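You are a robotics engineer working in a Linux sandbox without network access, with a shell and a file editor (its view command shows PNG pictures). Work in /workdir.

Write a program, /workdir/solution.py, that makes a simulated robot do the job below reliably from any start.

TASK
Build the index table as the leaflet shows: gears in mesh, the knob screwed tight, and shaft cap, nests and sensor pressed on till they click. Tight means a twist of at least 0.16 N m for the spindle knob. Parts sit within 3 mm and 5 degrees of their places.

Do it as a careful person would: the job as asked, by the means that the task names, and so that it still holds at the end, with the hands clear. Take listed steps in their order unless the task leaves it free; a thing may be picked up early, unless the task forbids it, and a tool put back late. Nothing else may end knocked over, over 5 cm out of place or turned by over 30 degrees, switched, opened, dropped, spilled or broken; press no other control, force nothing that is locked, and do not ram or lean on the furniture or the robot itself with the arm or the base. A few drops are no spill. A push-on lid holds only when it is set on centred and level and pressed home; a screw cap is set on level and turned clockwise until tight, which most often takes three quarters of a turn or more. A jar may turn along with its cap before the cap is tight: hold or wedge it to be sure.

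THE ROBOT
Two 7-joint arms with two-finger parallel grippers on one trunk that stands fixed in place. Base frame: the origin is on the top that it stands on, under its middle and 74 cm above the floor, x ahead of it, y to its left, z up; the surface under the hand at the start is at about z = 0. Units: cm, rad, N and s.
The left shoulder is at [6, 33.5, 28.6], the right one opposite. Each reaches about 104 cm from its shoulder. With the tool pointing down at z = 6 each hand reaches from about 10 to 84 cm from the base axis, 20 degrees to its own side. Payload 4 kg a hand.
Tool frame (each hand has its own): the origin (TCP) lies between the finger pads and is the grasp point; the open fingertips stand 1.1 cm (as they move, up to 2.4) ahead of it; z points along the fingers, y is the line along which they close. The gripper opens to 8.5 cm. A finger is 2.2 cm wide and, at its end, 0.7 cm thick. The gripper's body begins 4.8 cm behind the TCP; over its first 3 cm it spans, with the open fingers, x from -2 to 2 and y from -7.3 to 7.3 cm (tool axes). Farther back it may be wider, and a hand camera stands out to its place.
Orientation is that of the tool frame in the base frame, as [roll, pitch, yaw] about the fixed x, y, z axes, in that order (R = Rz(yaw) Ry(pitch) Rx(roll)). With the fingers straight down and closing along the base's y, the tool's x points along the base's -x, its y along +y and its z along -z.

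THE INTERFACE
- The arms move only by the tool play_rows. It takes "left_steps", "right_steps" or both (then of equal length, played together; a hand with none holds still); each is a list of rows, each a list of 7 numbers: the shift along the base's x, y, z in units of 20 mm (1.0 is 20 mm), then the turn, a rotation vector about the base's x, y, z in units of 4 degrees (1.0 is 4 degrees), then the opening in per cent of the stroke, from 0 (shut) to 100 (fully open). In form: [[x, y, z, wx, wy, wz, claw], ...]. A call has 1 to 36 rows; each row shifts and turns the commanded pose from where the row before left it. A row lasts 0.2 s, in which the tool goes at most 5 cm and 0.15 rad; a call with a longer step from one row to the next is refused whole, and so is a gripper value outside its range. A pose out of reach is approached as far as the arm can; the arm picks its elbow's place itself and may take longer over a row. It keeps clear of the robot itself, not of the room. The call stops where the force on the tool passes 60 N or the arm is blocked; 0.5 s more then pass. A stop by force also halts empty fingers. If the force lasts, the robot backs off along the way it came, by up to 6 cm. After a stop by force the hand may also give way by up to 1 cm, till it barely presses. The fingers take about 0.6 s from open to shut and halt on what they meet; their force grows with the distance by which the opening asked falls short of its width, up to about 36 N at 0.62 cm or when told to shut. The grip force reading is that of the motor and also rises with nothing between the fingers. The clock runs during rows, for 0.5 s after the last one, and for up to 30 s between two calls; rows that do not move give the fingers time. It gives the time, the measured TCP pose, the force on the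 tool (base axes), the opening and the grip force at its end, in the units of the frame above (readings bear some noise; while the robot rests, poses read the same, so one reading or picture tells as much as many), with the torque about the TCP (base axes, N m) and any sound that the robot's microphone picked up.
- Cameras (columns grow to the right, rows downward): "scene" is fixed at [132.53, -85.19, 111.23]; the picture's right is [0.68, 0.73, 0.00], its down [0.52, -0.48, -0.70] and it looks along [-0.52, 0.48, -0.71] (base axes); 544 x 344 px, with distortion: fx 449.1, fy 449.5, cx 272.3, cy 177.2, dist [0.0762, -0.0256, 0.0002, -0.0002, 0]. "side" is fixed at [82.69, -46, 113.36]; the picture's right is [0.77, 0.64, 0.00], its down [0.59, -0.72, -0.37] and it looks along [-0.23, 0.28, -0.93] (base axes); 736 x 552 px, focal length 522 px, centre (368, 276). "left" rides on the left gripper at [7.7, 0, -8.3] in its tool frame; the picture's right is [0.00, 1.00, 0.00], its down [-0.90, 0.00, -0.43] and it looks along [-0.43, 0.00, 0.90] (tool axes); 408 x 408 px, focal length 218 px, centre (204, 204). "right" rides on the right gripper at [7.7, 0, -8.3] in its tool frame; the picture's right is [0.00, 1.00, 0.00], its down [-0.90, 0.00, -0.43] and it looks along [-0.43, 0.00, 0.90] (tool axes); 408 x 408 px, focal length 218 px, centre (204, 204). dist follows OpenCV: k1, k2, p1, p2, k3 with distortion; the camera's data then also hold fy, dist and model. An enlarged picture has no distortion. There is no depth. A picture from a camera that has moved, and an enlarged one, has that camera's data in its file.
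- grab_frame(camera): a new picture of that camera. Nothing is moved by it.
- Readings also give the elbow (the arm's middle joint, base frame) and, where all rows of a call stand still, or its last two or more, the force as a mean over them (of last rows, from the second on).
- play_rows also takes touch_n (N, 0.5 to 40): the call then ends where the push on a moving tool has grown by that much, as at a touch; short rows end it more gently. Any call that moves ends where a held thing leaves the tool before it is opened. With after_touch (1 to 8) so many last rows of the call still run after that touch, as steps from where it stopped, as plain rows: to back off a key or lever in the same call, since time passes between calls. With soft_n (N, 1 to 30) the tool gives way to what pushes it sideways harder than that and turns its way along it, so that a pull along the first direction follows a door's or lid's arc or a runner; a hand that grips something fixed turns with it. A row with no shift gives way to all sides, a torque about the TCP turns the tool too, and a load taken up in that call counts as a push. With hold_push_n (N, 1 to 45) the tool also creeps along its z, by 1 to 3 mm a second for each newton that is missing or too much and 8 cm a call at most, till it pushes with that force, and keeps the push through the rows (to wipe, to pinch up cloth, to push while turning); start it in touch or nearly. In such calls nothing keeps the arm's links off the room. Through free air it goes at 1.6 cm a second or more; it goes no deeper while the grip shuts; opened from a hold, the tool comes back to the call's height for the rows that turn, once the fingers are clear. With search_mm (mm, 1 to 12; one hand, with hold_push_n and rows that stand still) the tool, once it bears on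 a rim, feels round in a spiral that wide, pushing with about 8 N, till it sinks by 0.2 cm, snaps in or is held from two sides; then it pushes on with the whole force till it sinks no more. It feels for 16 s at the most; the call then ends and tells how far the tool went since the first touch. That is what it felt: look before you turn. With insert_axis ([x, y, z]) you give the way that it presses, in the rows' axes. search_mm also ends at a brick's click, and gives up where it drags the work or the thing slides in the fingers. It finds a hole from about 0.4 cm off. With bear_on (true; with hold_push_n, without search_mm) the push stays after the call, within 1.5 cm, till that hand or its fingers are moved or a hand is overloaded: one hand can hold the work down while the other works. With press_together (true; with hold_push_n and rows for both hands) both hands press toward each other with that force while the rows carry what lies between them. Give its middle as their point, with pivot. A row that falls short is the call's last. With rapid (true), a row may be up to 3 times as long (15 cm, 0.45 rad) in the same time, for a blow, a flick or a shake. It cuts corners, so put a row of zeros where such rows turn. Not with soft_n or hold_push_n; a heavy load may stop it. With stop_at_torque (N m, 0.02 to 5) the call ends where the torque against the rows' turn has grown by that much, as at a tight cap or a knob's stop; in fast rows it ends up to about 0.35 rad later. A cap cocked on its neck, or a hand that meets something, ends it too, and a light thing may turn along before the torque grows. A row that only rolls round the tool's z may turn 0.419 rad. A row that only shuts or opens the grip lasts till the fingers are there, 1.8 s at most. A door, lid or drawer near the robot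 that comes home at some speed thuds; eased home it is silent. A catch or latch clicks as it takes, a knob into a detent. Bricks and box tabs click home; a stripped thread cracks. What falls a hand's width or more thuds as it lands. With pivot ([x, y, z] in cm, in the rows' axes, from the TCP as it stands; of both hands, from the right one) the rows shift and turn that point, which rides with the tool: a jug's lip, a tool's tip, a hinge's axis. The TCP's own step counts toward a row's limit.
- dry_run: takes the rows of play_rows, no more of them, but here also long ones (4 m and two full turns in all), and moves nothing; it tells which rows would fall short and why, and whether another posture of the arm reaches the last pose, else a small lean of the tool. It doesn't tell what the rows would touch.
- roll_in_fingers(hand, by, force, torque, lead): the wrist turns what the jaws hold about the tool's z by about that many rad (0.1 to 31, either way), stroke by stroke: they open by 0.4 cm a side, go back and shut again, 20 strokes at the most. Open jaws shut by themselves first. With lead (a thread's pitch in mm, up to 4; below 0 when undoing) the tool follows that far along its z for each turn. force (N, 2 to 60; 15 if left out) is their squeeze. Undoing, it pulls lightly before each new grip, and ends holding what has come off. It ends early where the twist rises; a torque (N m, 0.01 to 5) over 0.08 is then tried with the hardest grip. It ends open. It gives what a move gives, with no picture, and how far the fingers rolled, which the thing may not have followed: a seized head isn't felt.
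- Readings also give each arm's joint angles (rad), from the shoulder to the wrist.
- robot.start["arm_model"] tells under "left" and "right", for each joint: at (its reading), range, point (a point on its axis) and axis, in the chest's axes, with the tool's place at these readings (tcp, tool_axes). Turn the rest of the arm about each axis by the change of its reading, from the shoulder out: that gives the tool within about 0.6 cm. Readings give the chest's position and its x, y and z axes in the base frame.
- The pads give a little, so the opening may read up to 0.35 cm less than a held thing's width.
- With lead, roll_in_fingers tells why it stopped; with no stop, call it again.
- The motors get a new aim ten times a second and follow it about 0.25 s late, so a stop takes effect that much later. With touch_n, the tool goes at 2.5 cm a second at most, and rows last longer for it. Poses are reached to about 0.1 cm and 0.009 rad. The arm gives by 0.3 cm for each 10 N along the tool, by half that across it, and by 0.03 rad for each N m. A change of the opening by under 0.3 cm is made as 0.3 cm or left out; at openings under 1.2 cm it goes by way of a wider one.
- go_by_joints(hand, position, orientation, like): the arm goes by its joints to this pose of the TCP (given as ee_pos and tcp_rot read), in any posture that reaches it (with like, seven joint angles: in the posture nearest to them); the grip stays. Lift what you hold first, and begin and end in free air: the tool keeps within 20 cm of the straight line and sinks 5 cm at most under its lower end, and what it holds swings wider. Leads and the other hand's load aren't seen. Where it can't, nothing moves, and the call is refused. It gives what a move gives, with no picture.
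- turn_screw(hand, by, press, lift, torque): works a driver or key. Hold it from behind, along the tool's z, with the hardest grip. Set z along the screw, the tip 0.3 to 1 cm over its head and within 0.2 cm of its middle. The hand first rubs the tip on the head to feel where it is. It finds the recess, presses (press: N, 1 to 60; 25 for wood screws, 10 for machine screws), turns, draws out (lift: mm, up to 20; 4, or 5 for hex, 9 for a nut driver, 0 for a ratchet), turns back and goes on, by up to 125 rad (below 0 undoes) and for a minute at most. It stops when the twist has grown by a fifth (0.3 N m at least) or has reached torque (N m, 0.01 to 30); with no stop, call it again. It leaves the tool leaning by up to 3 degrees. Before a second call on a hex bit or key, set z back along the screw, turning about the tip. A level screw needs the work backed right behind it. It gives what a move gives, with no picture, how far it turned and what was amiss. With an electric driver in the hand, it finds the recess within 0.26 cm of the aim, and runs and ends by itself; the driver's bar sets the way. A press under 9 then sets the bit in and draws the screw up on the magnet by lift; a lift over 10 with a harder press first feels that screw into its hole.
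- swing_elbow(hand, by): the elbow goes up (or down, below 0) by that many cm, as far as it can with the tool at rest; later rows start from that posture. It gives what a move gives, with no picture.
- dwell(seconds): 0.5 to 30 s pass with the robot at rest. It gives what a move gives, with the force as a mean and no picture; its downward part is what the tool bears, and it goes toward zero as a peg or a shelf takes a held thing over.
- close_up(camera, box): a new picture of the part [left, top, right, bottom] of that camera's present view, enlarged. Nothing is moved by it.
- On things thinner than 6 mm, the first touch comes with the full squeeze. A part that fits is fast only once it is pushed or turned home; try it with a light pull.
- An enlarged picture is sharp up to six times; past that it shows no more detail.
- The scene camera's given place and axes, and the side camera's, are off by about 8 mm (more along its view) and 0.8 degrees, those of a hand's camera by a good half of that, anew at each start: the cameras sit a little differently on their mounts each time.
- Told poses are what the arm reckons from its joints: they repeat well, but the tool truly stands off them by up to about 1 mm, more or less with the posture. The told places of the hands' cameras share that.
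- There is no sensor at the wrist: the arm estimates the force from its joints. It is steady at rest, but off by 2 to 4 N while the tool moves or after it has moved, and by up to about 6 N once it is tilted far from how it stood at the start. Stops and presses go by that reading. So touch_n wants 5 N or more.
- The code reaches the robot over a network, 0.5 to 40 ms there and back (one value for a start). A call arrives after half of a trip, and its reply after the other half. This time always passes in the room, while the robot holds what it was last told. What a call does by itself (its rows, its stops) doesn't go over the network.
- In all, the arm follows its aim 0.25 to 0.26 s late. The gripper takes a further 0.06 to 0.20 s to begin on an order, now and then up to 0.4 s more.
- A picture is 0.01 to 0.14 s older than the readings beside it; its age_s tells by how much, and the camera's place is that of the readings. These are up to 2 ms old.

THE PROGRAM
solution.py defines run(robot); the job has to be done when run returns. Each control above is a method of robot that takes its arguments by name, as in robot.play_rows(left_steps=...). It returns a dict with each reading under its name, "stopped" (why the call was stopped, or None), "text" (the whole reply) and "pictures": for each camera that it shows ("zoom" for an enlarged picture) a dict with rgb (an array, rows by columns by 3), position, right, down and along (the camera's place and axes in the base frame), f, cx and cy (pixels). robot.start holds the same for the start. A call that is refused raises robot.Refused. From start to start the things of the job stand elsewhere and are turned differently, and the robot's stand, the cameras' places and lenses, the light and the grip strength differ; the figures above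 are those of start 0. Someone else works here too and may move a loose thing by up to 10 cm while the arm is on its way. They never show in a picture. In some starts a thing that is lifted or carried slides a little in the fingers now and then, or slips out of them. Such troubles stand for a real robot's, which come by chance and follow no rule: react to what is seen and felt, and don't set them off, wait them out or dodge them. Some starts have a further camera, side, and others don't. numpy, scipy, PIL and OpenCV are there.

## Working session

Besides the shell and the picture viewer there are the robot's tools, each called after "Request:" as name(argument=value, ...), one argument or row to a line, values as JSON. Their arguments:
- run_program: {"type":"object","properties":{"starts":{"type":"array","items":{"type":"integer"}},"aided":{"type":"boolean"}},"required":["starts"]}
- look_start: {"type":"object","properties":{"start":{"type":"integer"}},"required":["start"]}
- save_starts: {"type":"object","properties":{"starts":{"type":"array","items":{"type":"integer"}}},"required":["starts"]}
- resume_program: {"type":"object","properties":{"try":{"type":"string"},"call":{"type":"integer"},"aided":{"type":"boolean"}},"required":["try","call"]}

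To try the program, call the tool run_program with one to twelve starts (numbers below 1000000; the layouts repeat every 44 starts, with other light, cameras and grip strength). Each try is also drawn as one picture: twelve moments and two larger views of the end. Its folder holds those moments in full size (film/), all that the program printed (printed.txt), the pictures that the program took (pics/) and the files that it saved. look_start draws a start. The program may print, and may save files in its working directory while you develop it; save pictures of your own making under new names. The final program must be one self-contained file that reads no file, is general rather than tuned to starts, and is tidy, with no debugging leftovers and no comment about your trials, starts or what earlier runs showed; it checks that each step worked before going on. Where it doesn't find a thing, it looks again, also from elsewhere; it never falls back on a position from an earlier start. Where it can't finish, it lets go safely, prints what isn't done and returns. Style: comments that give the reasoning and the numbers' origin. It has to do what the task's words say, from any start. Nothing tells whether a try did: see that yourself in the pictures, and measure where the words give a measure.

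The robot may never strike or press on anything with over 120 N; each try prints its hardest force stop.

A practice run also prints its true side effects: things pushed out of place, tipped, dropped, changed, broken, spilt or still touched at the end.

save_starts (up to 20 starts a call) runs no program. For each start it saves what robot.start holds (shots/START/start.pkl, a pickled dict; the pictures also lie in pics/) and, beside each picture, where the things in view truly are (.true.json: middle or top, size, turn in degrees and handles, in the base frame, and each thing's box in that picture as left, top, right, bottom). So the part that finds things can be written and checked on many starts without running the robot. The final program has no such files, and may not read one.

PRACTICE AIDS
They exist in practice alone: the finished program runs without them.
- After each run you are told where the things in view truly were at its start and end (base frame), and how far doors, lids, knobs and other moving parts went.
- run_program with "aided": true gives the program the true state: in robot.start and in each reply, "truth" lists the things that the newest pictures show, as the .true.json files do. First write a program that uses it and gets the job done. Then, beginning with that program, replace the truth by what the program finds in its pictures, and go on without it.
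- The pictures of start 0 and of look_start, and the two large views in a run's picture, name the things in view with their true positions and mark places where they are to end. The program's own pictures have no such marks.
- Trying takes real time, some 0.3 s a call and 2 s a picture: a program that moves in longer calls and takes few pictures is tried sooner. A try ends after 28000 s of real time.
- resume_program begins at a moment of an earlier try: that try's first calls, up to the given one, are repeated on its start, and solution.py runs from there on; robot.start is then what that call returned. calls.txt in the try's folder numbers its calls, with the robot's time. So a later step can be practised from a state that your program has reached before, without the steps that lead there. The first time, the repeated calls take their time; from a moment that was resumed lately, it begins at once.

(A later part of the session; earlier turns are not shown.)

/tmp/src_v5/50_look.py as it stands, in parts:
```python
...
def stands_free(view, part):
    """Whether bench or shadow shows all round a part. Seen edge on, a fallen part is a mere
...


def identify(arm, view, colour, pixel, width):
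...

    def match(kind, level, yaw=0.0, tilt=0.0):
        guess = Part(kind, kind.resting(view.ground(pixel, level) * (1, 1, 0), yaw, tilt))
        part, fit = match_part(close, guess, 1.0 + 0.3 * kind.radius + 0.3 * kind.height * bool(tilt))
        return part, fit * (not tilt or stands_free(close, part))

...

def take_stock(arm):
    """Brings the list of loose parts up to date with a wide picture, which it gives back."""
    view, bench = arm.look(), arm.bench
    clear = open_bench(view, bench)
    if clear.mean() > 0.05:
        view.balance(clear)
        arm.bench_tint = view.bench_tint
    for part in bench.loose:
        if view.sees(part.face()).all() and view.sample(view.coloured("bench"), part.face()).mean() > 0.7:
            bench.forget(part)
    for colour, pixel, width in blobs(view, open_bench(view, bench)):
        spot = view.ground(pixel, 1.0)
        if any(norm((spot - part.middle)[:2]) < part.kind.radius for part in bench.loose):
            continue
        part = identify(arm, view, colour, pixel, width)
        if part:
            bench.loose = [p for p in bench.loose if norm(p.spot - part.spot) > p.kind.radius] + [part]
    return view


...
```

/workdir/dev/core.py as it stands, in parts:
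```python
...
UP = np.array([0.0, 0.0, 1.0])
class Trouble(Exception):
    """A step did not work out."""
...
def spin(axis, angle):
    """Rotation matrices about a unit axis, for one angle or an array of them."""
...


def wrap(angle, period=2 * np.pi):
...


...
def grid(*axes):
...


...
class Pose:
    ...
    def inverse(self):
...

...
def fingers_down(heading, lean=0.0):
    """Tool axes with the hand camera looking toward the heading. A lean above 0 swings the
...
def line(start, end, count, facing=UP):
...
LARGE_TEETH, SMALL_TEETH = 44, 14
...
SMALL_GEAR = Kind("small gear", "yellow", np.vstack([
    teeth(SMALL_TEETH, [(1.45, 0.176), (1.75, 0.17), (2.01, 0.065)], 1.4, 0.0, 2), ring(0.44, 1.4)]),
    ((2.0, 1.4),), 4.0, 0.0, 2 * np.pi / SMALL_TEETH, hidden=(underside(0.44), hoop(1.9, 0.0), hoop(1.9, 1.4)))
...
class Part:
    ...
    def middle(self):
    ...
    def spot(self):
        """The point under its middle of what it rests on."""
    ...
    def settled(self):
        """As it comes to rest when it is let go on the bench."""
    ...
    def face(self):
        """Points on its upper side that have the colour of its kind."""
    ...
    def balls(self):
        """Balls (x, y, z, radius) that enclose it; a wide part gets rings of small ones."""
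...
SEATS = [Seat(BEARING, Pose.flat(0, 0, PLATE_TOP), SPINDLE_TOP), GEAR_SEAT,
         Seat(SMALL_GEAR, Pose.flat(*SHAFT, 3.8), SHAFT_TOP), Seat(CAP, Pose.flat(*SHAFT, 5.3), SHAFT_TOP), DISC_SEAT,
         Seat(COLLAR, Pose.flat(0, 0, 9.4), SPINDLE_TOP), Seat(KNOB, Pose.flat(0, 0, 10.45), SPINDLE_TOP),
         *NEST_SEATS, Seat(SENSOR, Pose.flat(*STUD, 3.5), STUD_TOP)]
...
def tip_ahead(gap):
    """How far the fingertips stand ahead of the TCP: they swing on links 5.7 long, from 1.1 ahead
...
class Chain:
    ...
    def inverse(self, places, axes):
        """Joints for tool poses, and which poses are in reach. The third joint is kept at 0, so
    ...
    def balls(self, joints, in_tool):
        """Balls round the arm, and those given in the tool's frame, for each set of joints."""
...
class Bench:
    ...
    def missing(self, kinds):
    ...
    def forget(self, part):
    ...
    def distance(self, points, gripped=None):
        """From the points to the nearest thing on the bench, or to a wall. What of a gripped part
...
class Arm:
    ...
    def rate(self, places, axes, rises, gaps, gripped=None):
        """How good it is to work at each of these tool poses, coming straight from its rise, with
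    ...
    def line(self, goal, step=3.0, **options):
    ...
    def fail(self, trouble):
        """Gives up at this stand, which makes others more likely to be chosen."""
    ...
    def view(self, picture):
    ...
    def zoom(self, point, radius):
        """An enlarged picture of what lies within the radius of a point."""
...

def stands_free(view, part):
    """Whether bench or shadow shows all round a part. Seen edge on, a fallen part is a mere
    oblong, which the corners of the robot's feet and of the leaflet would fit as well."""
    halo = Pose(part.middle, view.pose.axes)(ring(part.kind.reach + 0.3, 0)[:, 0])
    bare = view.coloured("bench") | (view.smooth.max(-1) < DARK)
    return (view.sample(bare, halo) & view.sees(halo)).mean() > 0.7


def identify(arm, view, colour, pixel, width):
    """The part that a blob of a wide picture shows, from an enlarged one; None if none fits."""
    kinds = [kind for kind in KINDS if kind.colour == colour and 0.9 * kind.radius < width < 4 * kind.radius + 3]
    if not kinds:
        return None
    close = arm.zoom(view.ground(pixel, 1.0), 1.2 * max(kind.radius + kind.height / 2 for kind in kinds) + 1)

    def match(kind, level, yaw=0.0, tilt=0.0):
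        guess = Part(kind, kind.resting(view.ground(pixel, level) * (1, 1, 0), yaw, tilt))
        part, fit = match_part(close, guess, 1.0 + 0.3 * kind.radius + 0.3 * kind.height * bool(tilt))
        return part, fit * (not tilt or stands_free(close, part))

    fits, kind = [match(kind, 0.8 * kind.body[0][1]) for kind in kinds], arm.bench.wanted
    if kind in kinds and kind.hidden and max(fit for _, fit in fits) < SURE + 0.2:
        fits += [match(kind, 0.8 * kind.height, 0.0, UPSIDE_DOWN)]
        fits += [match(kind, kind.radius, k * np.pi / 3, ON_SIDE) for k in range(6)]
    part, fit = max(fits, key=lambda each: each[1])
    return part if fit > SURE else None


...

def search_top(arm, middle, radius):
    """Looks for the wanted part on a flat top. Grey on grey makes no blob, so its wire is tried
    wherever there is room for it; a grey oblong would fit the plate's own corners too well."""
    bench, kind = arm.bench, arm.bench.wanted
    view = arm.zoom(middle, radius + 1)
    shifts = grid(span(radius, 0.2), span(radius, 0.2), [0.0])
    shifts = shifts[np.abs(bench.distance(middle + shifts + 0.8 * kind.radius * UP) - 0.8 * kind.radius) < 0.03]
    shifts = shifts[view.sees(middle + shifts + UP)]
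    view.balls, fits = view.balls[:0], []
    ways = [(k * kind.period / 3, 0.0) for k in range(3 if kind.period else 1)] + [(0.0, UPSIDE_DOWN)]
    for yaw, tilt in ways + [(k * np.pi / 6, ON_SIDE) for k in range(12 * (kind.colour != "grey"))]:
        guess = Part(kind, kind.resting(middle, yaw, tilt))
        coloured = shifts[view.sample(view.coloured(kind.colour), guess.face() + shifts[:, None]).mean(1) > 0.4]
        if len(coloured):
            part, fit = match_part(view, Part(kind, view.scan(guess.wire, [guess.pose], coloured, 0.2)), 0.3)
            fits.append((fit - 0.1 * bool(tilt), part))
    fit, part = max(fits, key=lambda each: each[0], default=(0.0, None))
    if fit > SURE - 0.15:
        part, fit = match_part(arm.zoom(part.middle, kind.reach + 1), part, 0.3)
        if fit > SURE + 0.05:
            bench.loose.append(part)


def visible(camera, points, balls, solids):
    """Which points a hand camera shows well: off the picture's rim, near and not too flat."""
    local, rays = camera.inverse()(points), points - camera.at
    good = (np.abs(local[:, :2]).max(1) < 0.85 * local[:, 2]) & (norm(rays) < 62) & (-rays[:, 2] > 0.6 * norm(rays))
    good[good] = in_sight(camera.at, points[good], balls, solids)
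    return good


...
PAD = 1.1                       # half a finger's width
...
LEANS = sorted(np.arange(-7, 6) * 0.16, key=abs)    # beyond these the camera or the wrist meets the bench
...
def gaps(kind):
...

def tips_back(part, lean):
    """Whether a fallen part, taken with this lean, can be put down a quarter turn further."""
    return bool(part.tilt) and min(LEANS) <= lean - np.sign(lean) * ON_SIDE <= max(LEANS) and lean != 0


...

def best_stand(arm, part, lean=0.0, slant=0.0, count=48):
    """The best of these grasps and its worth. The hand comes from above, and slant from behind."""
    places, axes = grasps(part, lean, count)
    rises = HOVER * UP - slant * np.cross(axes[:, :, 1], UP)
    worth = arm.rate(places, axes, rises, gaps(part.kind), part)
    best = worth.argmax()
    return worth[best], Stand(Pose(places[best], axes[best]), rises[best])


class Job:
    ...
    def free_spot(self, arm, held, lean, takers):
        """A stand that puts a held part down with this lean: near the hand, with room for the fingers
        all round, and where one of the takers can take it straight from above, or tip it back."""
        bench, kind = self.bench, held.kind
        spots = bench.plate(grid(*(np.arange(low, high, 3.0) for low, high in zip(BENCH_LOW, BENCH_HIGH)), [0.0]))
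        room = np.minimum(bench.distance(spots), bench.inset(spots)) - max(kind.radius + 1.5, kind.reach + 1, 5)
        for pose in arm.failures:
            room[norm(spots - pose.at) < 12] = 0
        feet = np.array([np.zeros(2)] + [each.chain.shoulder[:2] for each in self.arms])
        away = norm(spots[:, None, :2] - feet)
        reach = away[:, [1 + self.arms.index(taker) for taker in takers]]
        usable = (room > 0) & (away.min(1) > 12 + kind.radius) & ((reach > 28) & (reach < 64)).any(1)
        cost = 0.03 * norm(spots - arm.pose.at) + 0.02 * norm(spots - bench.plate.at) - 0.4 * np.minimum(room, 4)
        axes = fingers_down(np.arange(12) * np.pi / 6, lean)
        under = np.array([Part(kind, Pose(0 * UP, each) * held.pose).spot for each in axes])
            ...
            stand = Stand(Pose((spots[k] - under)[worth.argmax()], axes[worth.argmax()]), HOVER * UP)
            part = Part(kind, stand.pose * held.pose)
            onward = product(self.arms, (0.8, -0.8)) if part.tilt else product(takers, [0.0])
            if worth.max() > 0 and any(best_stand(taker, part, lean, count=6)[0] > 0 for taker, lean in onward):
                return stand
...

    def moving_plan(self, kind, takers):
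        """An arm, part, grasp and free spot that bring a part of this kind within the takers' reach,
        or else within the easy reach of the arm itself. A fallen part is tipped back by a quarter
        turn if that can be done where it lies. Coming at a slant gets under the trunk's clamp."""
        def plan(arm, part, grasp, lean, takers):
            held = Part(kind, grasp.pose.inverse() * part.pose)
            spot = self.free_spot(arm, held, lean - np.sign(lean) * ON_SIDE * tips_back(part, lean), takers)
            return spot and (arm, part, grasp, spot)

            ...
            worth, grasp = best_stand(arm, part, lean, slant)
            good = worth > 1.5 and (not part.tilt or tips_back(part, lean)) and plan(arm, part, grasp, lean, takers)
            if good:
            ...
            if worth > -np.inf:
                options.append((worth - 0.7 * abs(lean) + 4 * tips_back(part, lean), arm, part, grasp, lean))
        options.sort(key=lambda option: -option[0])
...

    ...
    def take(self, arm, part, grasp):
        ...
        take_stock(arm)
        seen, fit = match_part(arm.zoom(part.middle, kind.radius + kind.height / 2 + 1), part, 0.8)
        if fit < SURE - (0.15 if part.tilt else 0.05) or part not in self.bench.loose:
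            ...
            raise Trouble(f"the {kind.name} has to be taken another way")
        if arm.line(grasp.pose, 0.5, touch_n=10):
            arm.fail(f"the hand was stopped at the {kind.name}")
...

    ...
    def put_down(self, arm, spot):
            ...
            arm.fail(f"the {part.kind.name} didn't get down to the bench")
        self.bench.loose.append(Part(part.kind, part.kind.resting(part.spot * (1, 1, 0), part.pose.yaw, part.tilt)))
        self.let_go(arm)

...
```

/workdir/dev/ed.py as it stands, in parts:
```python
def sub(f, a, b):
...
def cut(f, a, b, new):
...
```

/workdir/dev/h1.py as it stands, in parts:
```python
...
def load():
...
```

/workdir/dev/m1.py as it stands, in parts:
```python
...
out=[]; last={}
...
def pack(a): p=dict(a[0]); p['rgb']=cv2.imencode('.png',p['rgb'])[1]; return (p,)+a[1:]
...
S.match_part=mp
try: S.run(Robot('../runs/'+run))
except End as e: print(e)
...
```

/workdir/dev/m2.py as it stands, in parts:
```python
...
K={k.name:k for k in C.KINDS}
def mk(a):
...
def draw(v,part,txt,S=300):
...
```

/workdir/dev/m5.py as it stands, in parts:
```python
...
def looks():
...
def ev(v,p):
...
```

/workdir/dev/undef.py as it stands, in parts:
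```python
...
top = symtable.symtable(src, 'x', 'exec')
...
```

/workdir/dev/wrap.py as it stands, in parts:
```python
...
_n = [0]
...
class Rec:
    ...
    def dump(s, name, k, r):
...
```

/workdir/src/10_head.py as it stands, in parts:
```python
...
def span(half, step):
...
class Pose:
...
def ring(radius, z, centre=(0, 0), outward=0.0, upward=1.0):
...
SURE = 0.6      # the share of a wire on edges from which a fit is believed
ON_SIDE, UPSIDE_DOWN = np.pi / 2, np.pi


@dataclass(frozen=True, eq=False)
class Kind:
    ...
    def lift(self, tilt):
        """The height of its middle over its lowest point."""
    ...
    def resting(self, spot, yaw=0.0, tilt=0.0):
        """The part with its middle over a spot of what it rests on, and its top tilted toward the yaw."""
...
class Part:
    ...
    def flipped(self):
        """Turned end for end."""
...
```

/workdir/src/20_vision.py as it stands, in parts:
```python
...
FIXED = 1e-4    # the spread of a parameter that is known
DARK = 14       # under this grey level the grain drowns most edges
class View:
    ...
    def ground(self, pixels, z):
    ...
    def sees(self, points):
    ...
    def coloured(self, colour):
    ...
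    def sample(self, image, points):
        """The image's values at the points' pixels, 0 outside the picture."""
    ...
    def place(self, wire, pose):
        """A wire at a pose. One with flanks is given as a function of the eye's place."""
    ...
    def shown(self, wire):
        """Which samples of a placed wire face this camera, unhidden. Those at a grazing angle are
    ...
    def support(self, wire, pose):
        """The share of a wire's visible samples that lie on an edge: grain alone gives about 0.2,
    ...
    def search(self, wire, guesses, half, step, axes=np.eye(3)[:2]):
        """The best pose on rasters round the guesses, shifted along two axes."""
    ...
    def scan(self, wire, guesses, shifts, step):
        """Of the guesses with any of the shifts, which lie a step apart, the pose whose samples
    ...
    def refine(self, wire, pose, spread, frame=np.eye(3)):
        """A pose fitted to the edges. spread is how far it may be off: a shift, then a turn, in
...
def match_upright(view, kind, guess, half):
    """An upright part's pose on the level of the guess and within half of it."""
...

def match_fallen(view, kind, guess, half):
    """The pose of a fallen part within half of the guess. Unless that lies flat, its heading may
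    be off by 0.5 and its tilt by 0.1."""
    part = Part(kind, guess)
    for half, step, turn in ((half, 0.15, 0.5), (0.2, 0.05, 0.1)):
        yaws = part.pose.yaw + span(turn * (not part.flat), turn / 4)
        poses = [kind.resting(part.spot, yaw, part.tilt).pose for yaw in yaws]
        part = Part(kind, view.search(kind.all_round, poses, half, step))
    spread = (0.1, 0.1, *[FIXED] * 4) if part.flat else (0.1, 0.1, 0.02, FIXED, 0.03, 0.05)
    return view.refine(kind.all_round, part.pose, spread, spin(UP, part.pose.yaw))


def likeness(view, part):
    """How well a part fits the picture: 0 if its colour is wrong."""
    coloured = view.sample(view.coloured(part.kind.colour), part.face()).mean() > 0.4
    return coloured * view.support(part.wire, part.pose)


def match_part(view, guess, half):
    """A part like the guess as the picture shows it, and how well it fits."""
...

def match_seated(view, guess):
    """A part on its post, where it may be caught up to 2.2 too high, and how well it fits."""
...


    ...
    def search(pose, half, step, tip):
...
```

```bash
cd /workdir && PYTHONPATH=dev python - <<'E'
from ed import *
f='src/10_head.py'
sub(f,'''ON_SIDE, UPSIDE_DOWN = np.pi / 2, np.pi
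''','''ON_SIDE, UPSIDE_DOWN = np.pi / 2, np.pi
# The ways a part may lie, as (heading, tilt): on either end, or at any tilt, since it may lean on something.
WAYS = [(0.0, 0.0), (0.0, UPSIDE_DOWN), *product(np.arange(6) * np.pi / 3, ON_SIDE + span(1.4, 0.2))]
''')
f='src/20_vision.py'
sub(f,'''def match_seated(view, guess):''','''def match_best(view, guesses, half):
    """Of several ways for a part to lie, the one that explains the most edges, and how well it fits.
    Its outline is the same either way up, so samples on an edge are counted against those off one.
    The first guess and an upright one are 10 ahead, as some parts have both ends alike."""
    def evidence(match, guess):
        (part, fit), wire = match, guess.kind.all_round
        count = view.shown(view.place(wire, part.pose)).sum() * (2 * view.support(wire, part.pose) - 1)
        return fit > 0, count + 10 * (guess is guesses[0] or not guess.tilt)

    return max(((match_part(view, guess, half), guess) for guess in guesses), key=lambda each: evidence(*each))[0]


def match_again(view, part):
    """A known part in a nearer picture; None if it isn't there. A glint may wash out its colour.
    One that has fallen over may have settled at another tilt, or have been seen the wrong way round."""
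    if not part.tilt:
        pose = match_upright(view, part.kind, part.pose, 0.8)
        return Part(part.kind, pose) if view.support(part.wire, pose) > SURE - 0.05 else None
    guesses = [part.kind.resting(part.spot, part.pose.yaw, part.tilt + over)
               for over in ((0,) if part.flat else (0, 0.2, -0.2))]
    seen, fit = match_best(view, guesses + [guess.flipped() for guess in guesses], 0.8)
    return seen if fit > SURE - 0.15 else None


def match_seated(view, guess):''')
f='src/50_look.py'
cut(f,'    def match(kind, level, yaw','def take_stock','''    def guess(kind, yaw=0.0, tilt=0.0):
        level = kind.lift(tilt) if tilt else 0.8 * kind.body[0][1]
        return kind.resting(view.ground(pixel, level) * (1, 1, 0), yaw, tilt)

    fits, kind = {kind: match_part(close, guess(kind), 1.0 + 0.3 * kind.radius) for kind in kinds}, arm.bench.wanted
    if kind in kinds and kind.hidden and arm.bench.missing([kind]) and max(fit for _, fit in fits.values()) < 0.8:
        part, fit = match_best(close, [guess(kind, *way) for way in WAYS], 1.0 + 0.3 * (kind.radius + kind.height))
        fits[kind] = part, fit * (not part.tilt or stands_free(close, part))
    part, fit = max(fits.values(), key=lambda each: each[1])
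    return part if fit > SURE else None


''')
E
dev/build.sh dev/wrap.py && cd dev && cat > m7.py <<'E'
from m5 import *
import time
def ids():
    for f in sorted(glob.glob('ids/*.pkl')):
        for r in pickle.load(open(f,'rb')):
            if r['what']=='id': yield r
k,n=int(sys.argv[1]),int(sys.argv[2]); out=[]; seen=set()
for i,r in enumerate(ids()):
    if r['res'] and r['res'][2][2,2]>0.9: continue
    g=ground(r,1); key=(r['run'],round(g[0]/2),round(g[1]/2),r['colour'],tuple((r['eye']/8).round()))
    if key in seen: continue
    seen.add(key)
    if len(seen)%n!=k or not r['wanted']: continue
    kind=K[r['wanted']]
    if not kind.hidden or kind.colour!=r['colour'] or not 0.9*kind.radius<r['width']<4*kind.radius+3: continue
    v=mk(r['close']); t=time.time()
    gs=[kind.resting(ground(r,kind.lift(t_) if t_ else 0.8*kind.height)*(1,1,0),y,t_) for y,t_ in C.WAYS]
    p,fit=C.match_best(v,gs,1+.3*(kind.radius+kind.height))
    halo=C.Pose(p.middle,v.pose.axes)(C.ring(kind.reach+0.3,0)[:,0]); bare=v.coloured('bench')|(v.smooth.max(-1)<C.DARK)
    free=(v.sample(bare,halo)&v.sees(halo)).mean()
    name='%s:%d'%(r['run'][9:],r['n'])
    print(name,kind.name,'old',r['res'] and int(np.degrees(np.arccos(np.clip(r['res'][2][2,2],-1,1)))),'fit %.2f ev %.0f tilt %.0f free %.2f'%(fit,ev(v,p),np.degrees(p.tilt),free),p.spot,'%.1fs'%(time.time()-t),flush=True)
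    out.append((fit,free,draw(v,p,'%s %.2f t%.0f f%.1f'%(name,fit,np.degrees(p.tilt),free),230)))
pickle.dump(out,open('/tmp/m7_%d.pkl'%k,'wb'))
E
export OMP_NUM_THREADS=1; (python m7.py 0 2 > /tmp/m7a.log 2>&1 & python m7.py 1 2 > /tmp/m7b.log 2>&1; wait); cat /tmp/m7a.log /tmp/m7b.log | sort
```

```text
Still running in the background as job /tmp/bash_jobs.1000/d91716472536 (pid 8115).
```

```bash
cat /tmp/bash_jobs.1000/d91716472536/rc 2>/dev/null; cat /tmp/m7a.log /tmp/m7b.log | sort; pgrep -fa m7.py
```

```text
0
119:238 nest old None fit 0.19 ev -44 tilt 33 free 0.86 [10.72 41.04 -0.02] 16.3s
119:274 nest old None fit 0.42 ev -20 tilt 160 free 0.76 [ 7.14 40.93  0.05] 16.3s
119:305 nest old 179 fit 0.87 ev 88 tilt 180 free 0.92 [45.65 32.91  0.  ] 15.4s
119:358 nest old None fit 0.24 ev -13 tilt 55 free 0.36 [ 4.43 29.49  0.01] 11.9s
123:104 small gear old None fit 0.52 ev 1 tilt 159 free 0.50 [33.01  7.41  0.01] 11.3s
123:149 shaft cap old 179 fit 0.90 ev 53 tilt 180 free 0.88 [27.82 -5.68  0.13] 8.4s
123:284 nest old None fit 0.23 ev -59 tilt 10 free 0.59 [55.46 52.78 -0.02] 12.3s
126:342 nest old None fit 0.54 ev 14 tilt 98 free 0.34 [ 38.17 -23.67   0.09] 15.0s
126:499 position sensor old 89 fit 0.68 ev 34 tilt 90 free 1.00 [31.4  -3.3  -0.01] 15.7s
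129:158 small gear old None fit 0.38 ev -5 tilt 168 free 0.00 [ 33.44 -29.71  -0.05] 12.8s
130:176 small gear old None fit 0.75 ev 74 tilt 16 free 0.76 [18.55 18.22  0.18] 13.8s
130:189 small gear old None fit 0.62 ev 12 tilt 0 free 1.00 [18.2  18.38  0.36] 13.6s
130:197 small gear old None fit 0.62 ev 4 tilt 159 free 0.90 [18.25 18.1   0.  ] 14.5s
130:201 small gear old None fit 0.62 ev 4 tilt 159 free 0.95 [18.17 18.2   0.  ] 14.1s
130:236 small gear old None fit 0.71 ev 72 tilt 14 free 0.76 [18.51 18.29  0.25] 13.2s
130:266 small gear old None fit 0.65 ev 14 tilt 0 free 0.84 [18.24 18.36  0.37] 14.0s
130:276 small gear old None fit 0.56 ev 2 tilt 170 free 0.66 [17.01 18.15  0.  ] 13.6s
130:313 small gear old None fit 0.59 ev 12 tilt 149 free 0.67 [18.17 18.28  0.02] 13.7s
130:354 small gear old None fit 0.46 ev -6 tilt 125 free 0.64 [17.82 18.67  0.  ] 13.2s
130:370 small gear old None fit 0.69 ev 6 tilt 159 free 0.86 [18.09 18.38  0.  ] 13.3s
131:182 shaft cap old 90 fit 0.97 ev 57 tilt 90 free 0.97 [14.65 27.22 -0.01] 8.3s
132:350 nest old None fit 0.53 ev 2 tilt 140 free 0.36 [ 9.69 29.37  0.03] 10.9s
132:351 nest old None fit 0.56 ev 16 tilt 0 free 0.00 [ 53.8  -14.97   0.  ] 14.9s
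132:368 nest old None fit 0.56 ev 8 tilt 102 free 0.17 [ 48.5  -17.88  -0.01] 15.3s
132:376 nest old None fit 0.58 ev 20 tilt 101 free 0.12 [ 56.  -18.3  -0. ] 14.6s
132:383 nest old None fit 0.77 ev 14 tilt 87 free 0.22 [ 9.38 32.47 -0.  ] 11.8s
132:384 nest old None fit 0.55 ev 12 tilt 180 free 0.02 [ 56.68 -19.5    0.32] 14.5s
132:390 nest old None fit 0.58 ev 7 tilt 125 free 0.25 [ 9.14 31.18 -0.01] 10.3s
132:391 nest old None fit 0.56 ev 5 tilt 90 free 0.32 [ 0.97 32.19 -0.01] 10.9s
132:401 nest old None fit 0.61 ev 10 tilt 114 free 0.31 [ 8.87 30.85 -0.02] 11.2s
132:402 nest old None fit 0.52 ev 2 tilt 124 free 0.24 [ 6.49 29.2  -0.  ] 11.5s
132:419 nest old None fit 0.54 ev 13 tilt 100 free 0.20 [ 52.3  -21.84   0.03] 14.2s
132:436 nest old None fit 0.55 ev 6 tilt 46 free 0.25 [ 9.26 31.3  -0.04] 11.9s
132:440 nest old None fit 0.77 ev 50 tilt 144 free 0.25 [ 53.82 -15.27  -0.03] 14.9s
132:459 nest old None fit 0.64 ev 25 tilt 137 free 0.24 [ 50.12 -15.18   0.01] 14.4s
132:465 nest old None fit 0.52 ev 2 tilt 124 free 0.24 [ 9.14 30.84  0.  ] 13.0s
132:468 nest old None fit 0.61 ev 15 tilt 65 free 0.36 [80.55 15.94  0.03] 12.9s
134:286 nest old None fit 0.53 ev 1 tilt 33 free 0.00 [ 38.08 -11.59  -0.01] 13.5s
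134:310 nest old None fit 0.62 ev 10 tilt 89 free 0.12 [ 3.31 30.72 -0.  ] 9.8s
134:362 nest old None fit 0.54 ev 10 tilt 57 free 0.20 [48.63  1.48 -0.03] 13.4s
134:363 nest old None fit 0.55 ev 6 tilt 136 free 0.22 [ 5.02 29.2   0.01] 12.5s
134:367 nest old None fit 0.54 ev 4 tilt 102 free 0.14 [44.2  -2.54 -0.02] 13.1s
134:384 nest old None fit 0.55 ev 5 tilt 90 free 0.36 [ 2.1  30.65 -0.  ] 13.8s
134:396 nest old None fit 0.59 ev 7 tilt 90 free 0.37 [ 1.41 31.45 -0.  ] 12.1s
134:397 nest old None fit 0.62 ev 15 tilt 92 free 0.41 [33.71 -9.38 -0.06] 12.8s
134:402 nest old None fit 0.68 ev 15 tilt 89 free 0.25 [ 1.11 31.98  0.  ] 11.4s
134:405 nest old None fit 0.63 ev 9 tilt 90 free 0.27 [ 1.09 31.73  0.  ] 11.5s
134:406 nest old None fit 0.00 ev 17 tilt 111 free 0.22 [33.86 -7.72  0.02] 10.6s
134:441 nest old None fit 1.00 ev 19 tilt 91 free 0.00 [ 39.11 -12.93  -0.03] 11.6s
134:449 nest old None fit 0.48 ev -1 tilt 159 free 0.19 [ 40.   -15.71  -0.  ] 12.7s
134:450 nest old None fit 0.59 ev 8 tilt 80 free 0.44 [ 42.51 -20.66  -0.01] 12.2s
134:465 nest old None fit 0.59 ev 11 tilt 87 free 0.24 [ 2.41 30.68  0.  ] 10.7s
134:471 nest old None fit 0.65 ev 13 tilt 84 free 0.42 [ 43.11 -21.17   0.01] 11.5s
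134:481 nest old None fit 0.53 ev 2 tilt 135 free 0.12 [ 4.5  29.93  0.  ] 10.8s
134:487 nest old None fit 0.47 ev -3 tilt 101 free 0.00 [58.44 10.12  0.02] 15.1s
134:488 nest old None fit 0.56 ev 5 tilt 89 free 0.00 [50.5   3.48  0.  ] 14.6s
134:489 nest old None fit 0.46 ev -8 tilt 92 free 0.00 [61.91 13.15 -0.07] 14.9s
134:490 nest old None fit 0.51 ev 2 tilt 102 free 0.34 [51.84  6.7  -0.02] 15.1s
134:542 nest old None fit 0.57 ev 8 tilt 98 free 0.24 [34.63 -9.37  0.09] 14.6s
134:553 nest old None fit 0.48 ev -1 tilt 77 free 0.07 [ 4.69 29.68  0.01] 11.4s
134:554 nest old None fit 0.34 ev -12 tilt 159 free 0.19 [ 39.29 -14.87  -0.  ] 12.1s
134:555 nest old None fit 0.47 ev -2 tilt 147 free 0.19 [ 43.09 -19.62   0.  ] 13.8s
134:556 nest old None fit 0.29 ev -17 tilt 135 free 0.17 [ 41.08 -17.22  -0.  ] 12.6s
134:557 nest old None fit 0.65 ev 9 tilt 47 free 0.29 [ 44.07 -20.86  -0.07] 13.5s
134:560 nest old None fit 0.54 ev 4 tilt 88 free 0.47 [ 2.03 31.18  0.  ] 12.1s
134:570 nest old None fit 0.66 ev 13 tilt 89 free 0.36 [ 1.37 31.5  -0.  ] 13.3s
134:571 nest old None fit 0.44 ev -5 tilt 123 free 0.17 [ 4.82 29.91  0.01] 12.6s
134:578 nest old None fit 0.56 ev 6 tilt 91 free 0.14 [ 3.17 30.61 -0.03] 12.0s
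134:609 nest old None fit 0.70 ev 18 tilt 87 free 0.39 [ 39.58 -17.64  -0.04] 12.4s
134:626 nest old None fit 0.70 ev 18 tilt 89 free 0.39 [ 1.42 31.28 -0.  ] 12.7s
134:629 nest old None fit 0.68 ev 16 tilt 84 free 0.46 [ 42.57 -20.6    0.01] 13.0s
134:630 nest old None fit 0.58 ev 6 tilt 84 free 0.36 [ 39.11 -16.38   0.01] 14.2s
134:649 nest old None fit 0.59 ev 12 tilt 125 free 0.31 [ 3.68 29.38 -0.  ] 13.6s
134:650 nest old None fit 0.34 ev -12 tilt 158 free 0.17 [ 37.47 -12.88  -0.02] 15.8s
134:651 nest old None fit 0.35 ev -11 tilt 157 free 0.17 [ 41.01 -17.2   -0.03] 15.7s
134:652 nest old None fit 0.36 ev -10 tilt 78 free 0.17 [ 42.97 -19.96   0.  ] 14.5s
134:653 nest old None fit 0.49 ev -1 tilt 68 free 0.54 [ 33.45 -10.21  -0.02] 18.0s
134:662 nest old None fit 0.58 ev 6 tilt 90 free 0.27 [ 0.75 32.24 -0.  ] 11.6s
142:244 nest old None fit 0.59 ev 6 tilt 100 free 0.27 [  9.63 -32.53   0.03] 13.4s
144:337 nest old 179 fit 0.80 ev 105 tilt 0 free 1.00 [15.71 47.    0.  ] 15.9s
144:360 nest old None fit 0.82 ev 83 tilt 78 free 1.00 [34.9  62.23 -0.11] 17.8s
144:363 nest old None fit 0.88 ev 53 tilt 100 free 1.00 [34.79 62.26 -0.28] 16.7s
144:377 nest old None fit 0.83 ev 107 tilt 79 free 1.00 [34.66 62.18 -0.01] 15.3s
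144:388 nest old None fit 0.87 ev 101 tilt 78 free 0.98 [34.79 62.22 -0.01] 15.6s
144:391 nest old None fit 0.76 ev 85 tilt 79 free 1.00 [34.67 62.13 -0.01] 23.1s
144:397 nest old None fit 0.81 ev 43 tilt 78 free 1.00 [34.85 62.   -0.12] 14.8s
144:403 nest old None fit 0.81 ev 99 tilt 79 free 1.00 [34.78 62.23 -0.02] 16.5s
144:415 nest old None fit 0.62 ev 7 tilt 76 free 0.22 [71.43 47.14  0.02] 13.9s
144:437 nest old None fit 0.80 ev 80 tilt 78 free 1.00 [34.89 62.26 -0.  ] 19.5s
144:441 nest old None fit 0.55 ev 4 tilt 138 free 0.22 [ 5.62 29.55  0.01] 13.1s
144:449 nest old None fit 0.73 ev 75 tilt 79 free 1.00 [34.8  62.26 -0.  ] 16.1s
144:455 nest old None fit 0.87 ev 120 tilt 79 free 0.83 [34.6  62.2  -0.01] 20.4s
144:488 nest old None fit 0.90 ev 57 tilt 79 free 1.00 [34.9  62.28  0.  ] 16.6s
146:347 position sensor old 89 fit 0.70 ev 38 tilt 90 free 0.93 [ 8.92 16.12 -0.  ] 16.3s
146:358 position sensor old None fit 0.65 ev 15 tilt 95 free 0.73 [ 6.81 18.64 -0.4 ] 15.6s
146:362 position sensor old 89 fit 0.71 ev 42 tilt 89 free 1.00 [ 8.9  16.13  0.  ] 17.0s
146:374 position sensor old 89 fit 0.77 ev 53 tilt 90 free 1.00 [ 8.84 16.14  0.  ] 20.2s
146:398 position sensor old 89 fit 0.61 ev 22 tilt 89 free 1.00 [ 8.87 16.13 -0.  ] 21.5s
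146:411 position sensor old 90 fit 0.79 ev 35 tilt 90 free 1.00 [ 8.86 16.12 -0.01] 20.2s
146:424 position sensor old None fit 0.60 ev 19 tilt 90 free 1.00 [ 8.81 16.11 -0.03] 17.5s
146:433 position sensor old 89 fit 0.67 ev 33 tilt 90 free 1.00 [ 8.86 16.13 -0.  ] 17.2s
148:55 bearing old None fit 0.72 ev 14 tilt 95 free 0.52 [ 1.81 30.79 -0.07] 12.7s
151:169 spindle knob old None fit 0.55 ev 3 tilt 124 free 0.25 [  6.7  -37.29   0.01] 13.1s
```

```bash
cd /workdir && PYTHONPATH=dev python - <<'E'
from ed import *
f='src/20_vision.py'
cut(f,'def match_best(','def match_again(','''def edge_count(view, part):
    """Of all that shows of a part, the samples that lie on an edge less those that don't."""
    wire = part.kind.all_round
    return view.shown(view.place(wire, part.pose)).sum() * (2 * view.support(wire, part.pose) - 1)


def convincing(view, part):
    """Seen edge on, a grey part is a mere oblong, and corners of the robot, the leaflet or the machine
    fit that with a count of up to 50. So it has to do better, or have bench or shadow all round it."""
    if part.flat or part.kind.colour != "grey" or edge_count(view, part) > 60:
        return True
    halo = Pose(part.middle, view.pose.axes)(ring(part.kind.reach + 0.3, 0)[:, 0])
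    bare = view.coloured("bench") | (view.smooth.max(-1) < DARK)
    return (view.sample(bare, halo) & view.sees(halo)).mean() > 0.7


def match_best(view, guesses, half):
    """Of several ways for a part to lie, the one that explains the most edges, and how well it fits.
    The first guess and an upright one start 10 ahead, as some parts have both ends alike."""
    matches = [match_part(view, guess, half) for guess in guesses]
    counts = [edge_count(view, part) + 10 * (k == 0 or not part.tilt) if fit else -np.inf
              for k, (part, fit) in enumerate(matches)]
    return matches[np.argmax(counts)]


''')
f='src/50_look.py'
cut(f,'def stands_free(','def identify(','')
sub(f,"fits[kind] = part, fit * (not part.tilt or stands_free(close, part))","fits[kind] = part, fit * convincing(close, part)")
cut(f,'def search_top(','def visible(','''def search_top(arm, middle, radius):
    """Looks for the wanted part on a flat top. Grey on grey makes no blob, so its wire is tried
    wherever there is room for it and its colour shows."""
    bench, kind = arm.bench, arm.bench.wanted
    view = arm.zoom(middle, radius + 1)
    shifts = grid(span(radius, 0.2), span(radius, 0.2), [0.0])
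    shifts = shifts[np.abs(bench.distance(middle + shifts + 0.8 * kind.radius * UP) - 0.8 * kind.radius) < 0.03]
    shifts = shifts[view.sees(middle + shifts + UP)]
    view.balls, guesses = view.balls[:0], []
    for yaw, tilt in WAYS:
        guess = kind.resting(middle, yaw, tilt)
        coloured = shifts[view.sample(view.coloured(kind.colour), guess.face() + shifts[:, None]).mean(1) > 0.4]
        if len(coloured):
            poses = [kind.resting(middle, yaw + aside, tilt).pose for aside in (0, 0.3, -0.3)]
            guesses.append(Part(kind, view.scan(guess.wire, poses, coloured, 0.2)))
    part, fit = match_best(view, guesses, 0.3) if guesses else (None, 0.0)
    if fit > SURE - 0.15:
        view = arm.zoom(part.middle, kind.reach + 1)
        part, fit = match_best(view, [part, part.flipped()], 0.3)
        if fit > SURE + 0.05 and convincing(view, part):
            bench.loose.append(part)


''')
f='src/60_job.py'
cut(f,'def tips_back(','def best_stand(','''def tipping(part, lean):
    """By how much this lean has to change to put a fallen part down upright, or else on its side;
    0 if the hand can't lean so far."""
    for tilt in (0.0, ON_SIDE):
        change = (part.tilt - tilt) * (-1 if lean > 0 else 1)
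        if part.tilt > 1.2 * tilt and min(LEANS) <= lean + change <= max(LEANS):
            return change
    return 0.0


def grasps(part, lean=0.0, count=48):
    """Tool poses that take a part by its sides, low down, for headings all round; a leaning pad
    takes it by its lowest corner. On the small gear they put two teeth on each pad. On a fallen
    part the pads stay within its foot and its side, so that it can be set down on either."""
    kind, dip, level = part.kind, PAD * np.sin(lean), PAD * np.cos(lean)
    if part.flat:
        count = SMALL_TEETH if kind is SMALL_GEAR else count
        axes = fingers_down(part.pose.yaw + 2 * np.pi * np.arange(count) / count, lean)
        ahead = np.sign(lean) * min(abs(dip), kind.radius - 0.2 - level) if tipping(part, lean) else dip
        tips = part.spot + ahead * np.cross(axes[:, :, 1], UP) + (kind.floor + 0.25 + abs(dip)) * UP
    else:       # the fingers can close only along its one level diameter
        headings = part.pose.yaw + np.pi * (lean > 0) + np.array([0] if tipping(part, lean) else [0, np.pi])
        axes = fingers_down(headings, lean)
        ahead = PAD * axes[:, :, 2] @ part.pose.axes[:, 0]
        tips = part.pose(np.c_[ahead, 0 * ahead, kind.floor + 0.2 + np.abs(ahead)])
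        tips[:, 2] = np.maximum(tips[:, 2], part.spot[2] + 0.2 + abs(dip))
    return tips - tip_ahead(kind.width) * axes[:, :, 2], axes


''')
sub(f,"part = Part(kind, stand.pose * held.pose)\n","part = Part(kind, stand.pose * held.pose).settled()\n")
sub(f,"lean - np.sign(lean) * ON_SIDE * tips_back(part, lean), takers)","lean + tipping(part, lean), takers)")
sub(f,"(not part.tilt or tips_back(part, lean))","(not part.tilt or tipping(part, lean))")
sub(f,"4 * tips_back(part, lean)","4 * bool(tipping(part, lean))")
sub(f,"""A fallen part is tipped back by a quarter
        turn if that can be done where it lies. Coming at a slant gets under the trunk's clamp.""","""A fallen part is tipped back if that
        can be done where it lies. Coming at a slant gets under the trunk's clamp.""")
cut(f,"        seen, fit = match_part(arm.zoom(part.middle, kind.radius + kind.height / 2 + 1), part, 0.8)","        if arm.line(grasp.pose, 0.5, touch_n=10):",'''        seen = match_again(arm.zoom(part.middle, kind.radius + kind.height / 2 + 1), part)
        if not seen or part not in self.bench.loose:
            self.bench.forget(part)
            arm.fail(f"the {kind.name} isn't where it was")
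        period = kind.period * (not seen.tilt) if seen.flat else 2 * np.pi
        turned = wrap(seen.pose.yaw - part.pose.yaw, period) if period else 0.0
        changed = abs(turned) * (1 if seen.flat else np.sin(seen.tilt)) > 0.1 or abs(seen.tilt - part.tilt) > 0.1
        part.pose = kind.resting(seen.spot, part.pose.yaw + turned, seen.tilt).pose
        grasp.pose = part.pose * held.inverse()
        if changed or arm.rate(grasp.pose.at, grasp.pose.axes, grasp.rise, gaps(kind), part)[0] == -np.inf:
            raise Trouble(f"the {kind.name} has to be taken another way")
''')
sub(f,"self.bench.loose.append(Part(part.kind, part.kind.resting(part.spot * (1, 1, 0), part.pose.yaw, part.tilt)))","self.bench.loose.append(part.settled())")
E
grep -n "tips_back" src/*; dev/build.sh dev/wrap.py; python dev/undef.py dev/core.py
```

```text
unused local middle in flanks
unused local half in flanks
unused local tooth in teeth
unused local lit in __init__
unused local search in match_held
unused local coarse in match_held
unused local spread in match_held
unused local rolls in search
unused local guess in identify
unused local balls in find_bench
unused globals ['run']
unused methods []
long []
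```

```bash
cd /workdir && PYTHONPATH=dev python - <<'E'
from ed import *
f='src/20_vision.py'
cut(f,'def match_fallen(','def likeness(','''def match_fallen(view, kind, guess, half):
    """A fallen part's pose on the level of the guess and within half of it. Unless the guess lies
    flat, its heading may be off by 0.5 and its tilt by 0.1."""
    part = Part(kind, guess)
    level, free = part.spot[2], not part.flat
    for half, step, turn in ((half, 0.15, 0.5), (0.2, 0.05, 0.1)):
        poses = [kind.resting(part.spot, yaw, part.tilt).pose for yaw in part.pose.yaw + span(turn * free, turn / 4)]
        part = Part(kind, view.search(kind.all_round, poses, half, step))
    for tip in (0.03, 0.0):     # a change of tilt takes it off its level, so it is put back and fitted again
        spread = np.maximum((0.1, 0.1, 0, 0, tip * free, 0.05 * free), FIXED)
        part = Part(kind, view.refine(kind.all_round, part.pose, spread, spin(UP, part.pose.yaw)))
        part = kind.resting(np.r_[part.spot[:2], level], part.pose.yaw, part.tilt)
    return part.pose


''')
f='src/60_job.py'
sub(f,"changed = abs(turned) * (1 if seen.flat else np.sin(seen.tilt)) > 0.1 or abs(seen.tilt - part.tilt) > 0.1","changed = max(abs(turned), abs(seen.tilt - part.tilt)) > 0.1")
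E
dev/build.sh dev/wrap.py; cd dev; cat > m8.py <<'E'
from m5 import *
st=collections.defaultdict(list)
for run,n,view,g,old in looks():
    v=view(); p=C.match_again(v,g)
    if g.tilt: print(run,n,g.kind.name,'t%d'%np.degrees(g.tilt),'old %.2f'%old, p and ('%.2f tilt %.0f dyaw %.2f'%(C.likeness(v,p),np.degrees(p.tilt),C.wrap(p.pose.yaw-g.pose.yaw)),p.spot-g.spot))
    else: st[g.kind.name].append((old,v.support(p.wire,p.pose) if p else 0))
for k,x in st.items(): x=np.array(x); print(k,len(x),np.percentile(x[:,0],[0,5,25,50]),np.percentile(x[:,1],[0,5,25,50]),((x[:,0]>.55)&(x[:,1]==0)).sum(),((x[:,0]<=.55)&(x[:,1]>0)).sum())
E
python - <<'E'
s=open('m1.py').read()
s=s.replace("try: S.run(","""_st=S.search_top
def st(arm,middle,radius):
    b=arm.bench; pl=lambda p:(p.at.copy(),p.axes.copy())
    d=dict(what='top',run=run,n=S._n[0]+1,middle=middle.copy(),radius=radius,plate=pl(b.plate),leaflet=pl(b.leaflet),loose=[(p.kind.name,*pl(p.pose)) for p in b.loose],filled=[S.SEATS.index(s) for s in b.filled],turn=b.turn,wanted=b.wanted.name,zooms=[])
    z=arm.zoom
    def zoom(*a): v=z(*a); d['zooms'].append(pack(v.args)); return v
    arm.zoom=zoom; n=len(b.loose)
    try: _st(arm,middle,radius)
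    finally: del arm.zoom
    d['res']=[(p.kind.name,*pl(p.pose)) for p in b.loose[n:]]; out.append(d)
S.search_top=st
try: S.run(""")
open('m1.py','w').write(s)
E
export OMP_NUM_THREADS=1; (for r in 020_start132 020_start126 020_start125 022_start144 020_start129 020_start131 020_start123; do python m1.py $r; done > /tmp/m1a.log 2>&1 &) ; python m8.py
```

```text
119 309 nest t180 old 0.80 ('0.79 tilt 180 dyaw -0.00', array([-0.02, -0.01,  0.  ]))
123 154 shaft cap t180 old 0.74 ('0.74 tilt 180 dyaw -0.00', array([-0.08,  0.04,  0.  ]))
123 170 shaft cap t90 old 0.94 ('0.97 tilt 90 dyaw 0.07', array([0.06, 0.03, 0.  ]))
126 503 position sensor t89 old 0.72 ('0.69 tilt 90 dyaw 0.00', array([ 0.11, -0.02,  0.  ]))
131 187 shaft cap t90 old 0.91 ('0.91 tilt 90 dyaw -0.00', array([-0.04,  0.08,  0.  ]))
144 341 nest t180 old 0.81 ('0.89 tilt 0 dyaw 3.14', array([0.02, 0.05, 0.  ]))
144 357 nest t90 old 0.00 ('0.59 tilt 78 dyaw 3.12', array([0.52, 0.69, 0.  ]))
146 354 position sensor t89 old 0.42 ('0.57 tilt 91 dyaw -0.00', array([-0.07, -0.08,  0.  ]))
146 366 position sensor t89 old 0.32 ('0.52 tilt 91 dyaw 0.01', array([-0.04, -0.06,  0.  ]))
146 378 position sensor t89 old 0.39 ('0.57 tilt 91 dyaw 0.00', array([-0.01, -0.08,  0.  ]))
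146 390 position sensor t89 old 0.34 ('0.53 tilt 92 dyaw -0.00', array([-0.03, -0.09,  0.  ]))
146 402 position sensor t89 old 0.44 ('0.53 tilt 91 dyaw -0.00', array([-0.05, -0.09,  0.  ]))
146 416 position sensor t90 old 0.40 ('0.48 tilt 91 dyaw 0.01', array([-0.03, -0.09,  0.  ]))
146 437 position sensor t89 old 0.32 ('0.57 tilt 92 dyaw -0.00', array([-0.03, -0.1 ,  0.  ]))
146 451 position sensor t90 old 0.53 ('0.60 tilt 92 dyaw 0.01', array([ 0.02, -0.02,  0.  ]))
146 467 position sensor t90 old 0.89 ('0.84 tilt 90 dyaw -0.00', array([0.1 , 0.08, 0.  ]))
u1 59 shaft cap t90 old 0.91 ('0.85 tilt 89 dyaw -0.05', array([-0.09, -0.07,  0.  ]))
u1 101 position sensor t90 old 0.66 ('0.79 tilt 90 dyaw -0.01', array([-0.03, -0.18,  0.  ]))
u1 117 collar t90 old 0.95 ('0.94 tilt 90 dyaw 0.00', array([0.08, 0.06, 0.  ]))
u1 192 shaft cap t90 old 0.85 ('0.87 tilt 90 dyaw -0.01', array([0.15, 0.08, 0.  ]))
u1 259 collar t90 old 0.91 ('0.93 tilt 90 dyaw -0.00', array([-0.13,  0.2 ,  0.  ]))
u1 489 position sensor t90 old 0.56 ('0.61 tilt 91 dyaw 0.00', array([0.1 , 0.06, 0.  ]))
u26 59 shaft cap t90 old 0.60 ('0.85 tilt 86 dyaw -0.00', array([0.09, 0.18, 0.  ]))
u26 64 shaft cap t89 old 0.69 ('0.64 tilt 87 dyaw -0.00', array([ 0.06, -0.02,  0.  ]))
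u26 76 shaft cap t180 old 0.93 ('0.88 tilt 180 dyaw 0.00', array([0.06, 0.01, 0.  ]))
u26 91 spindle knob t90 old 0.61 ('0.70 tilt 90 dyaw 0.00', array([0.07, 0.05, 0.  ]))
u26 106 nest t90 old 0.82 ('0.84 tilt 90 dyaw 0.00', array([0.1 , 0.16, 0.  ]))
u26 111 nest t89 old 0.58 ('0.79 tilt 89 dyaw -0.00', array([0.02, 0.02, 0.  ]))
u26 123 nest t180 old 0.92 ('0.91 tilt 180 dyaw -0.00', array([0.11, 0.1 , 0.  ]))
u26 139 position sensor t90 old 0.73 ('0.74 tilt 91 dyaw 0.02', array([-0.03,  0.03,  0.  ]))
u26 156 bearing t90 old 0.86 ('0.86 tilt 90 dyaw 0.01', array([ 0.05, -0.37,  0.  ]))
u26 160 bearing t89 old 0.78 ('0.86 tilt 90 dyaw 0.00', array([0.03, 0.05, 0.  ]))
u26 170 bearing t180 old 0.98 ('0.99 tilt 180 dyaw -0.00', array([0.07, 0.14, 0.  ]))
u26 243 shaft cap t180 old 0.74 ('0.81 tilt 180 dyaw 0.00', array([-0.03, -0.07,  0.  ]))
u26 259 shaft cap t90 old 0.79 ('0.80 tilt 90 dyaw 0.02', array([0.08, 0.05, 0.  ]))
u3 61 shaft cap t90 old 0.63 ('0.92 tilt 86 dyaw -0.01', array([0.01, 0.22, 0.  ]))
u3 76 spindle knob t90 old 0.59 ('0.66 tilt 90 dyaw -0.01', array([-0.06, -0.08,  0.  ]))
u3 93 nest t90 old 0.86 ('0.86 tilt 90 dyaw 0.01', array([-0.13,  0.07,  0.  ]))
u3 108 position sensor t90 old 0.73 ('0.69 tilt 90 dyaw 0.00', array([-0.05, -0.01,  0.  ]))
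u3 124 bearing t90 old 0.80 ('0.81 tilt 90 dyaw -0.01', array([ 0.1 , -0.18,  0.  ]))
u3 130 bearing t89 old 0.38 None
u3 148 bearing t89 old 0.33 None
u3 174 bearing t89 old 0.68 ('0.84 tilt 90 dyaw 0.01', array([ 0.07, -0.04, -0.  ]))
u3 243 shaft cap t89 old 0.67 ('0.89 tilt 86 dyaw 0.00', array([-0.08,  0.06,  0.  ]))
u3 311 spindle knob t90 old 0.69 ('0.71 tilt 90 dyaw 0.01', array([ 0.06, -0.14,  0.  ]))
u3 426 nest t90 old 0.72 ('0.83 tilt 90 dyaw -0.00', array([0.07, 0.06, 0.  ]))
u3 469 position sensor t89 old 0.76 ('0.81 tilt 90 dyaw 0.01', array([-0.08,  0.06,  0.  ]))
u8 73 shaft cap t90 old 0.93 ('0.95 tilt 90 dyaw -0.00', array([0.01, 0.03, 0.  ]))
u8 89 spindle knob t90 old 0.45 ('0.64 tilt 90 dyaw -0.00', array([ 0.37, -0.01,  0.  ]))
u8 105 nest t90 old 0.26 ('0.87 tilt 79 dyaw 0.02', array([0.38, 0.64, 0.  ]))
u8 120 position sensor t90 old 0.54 ('0.71 tilt 90 dyaw -0.01', array([-0.15, -0.18,  0.  ]))
u8 136 bearing t90 old 0.00 ('0.60 tilt 90 dyaw 0.01', array([-0.  ,  0.14,  0.  ]))
u8 158 bearing t89 old 0.42 ('0.60 tilt 90 dyaw -0.00', array([0.01, 0.09, 0.  ]))
u8 182 bearing t90 old 0.00 None
bearing 51 [0.8  0.88 0.96 0.99] [0.8  0.88 0.96 0.99] 0 0
large gear 49 [0.78 0.8  0.9  0.92] [0.78 0.8  0.9  0.92] 0 0
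small gear 63 [0.29 0.3  0.82 0.98] [0.   0.   0.82 0.98] 0 0
shaft cap 44 [0.85 0.87 0.91 0.97] [0.84 0.87 0.9  0.98] 0 0
index disc 30 [0.75 0.76 0.79 0.81] [0.75 0.76 0.79 0.81] 0 0
collar 35 [0.87 0.94 0.97 1.  ] [0.87 0.94 0.97 1.  ] 0 0
spindle knob 33 [0.63 0.72 0.82 0.88] [0.63 0.73 0.82 0.88] 0 0
nest 146 [0.   0.8  0.87 0.91] [0.   0.8  0.87 0.91] 0 0
position sensor 43 [0.   0.   0.77 0.86] [0.66 0.73 0.82 0.88] 0 4
```

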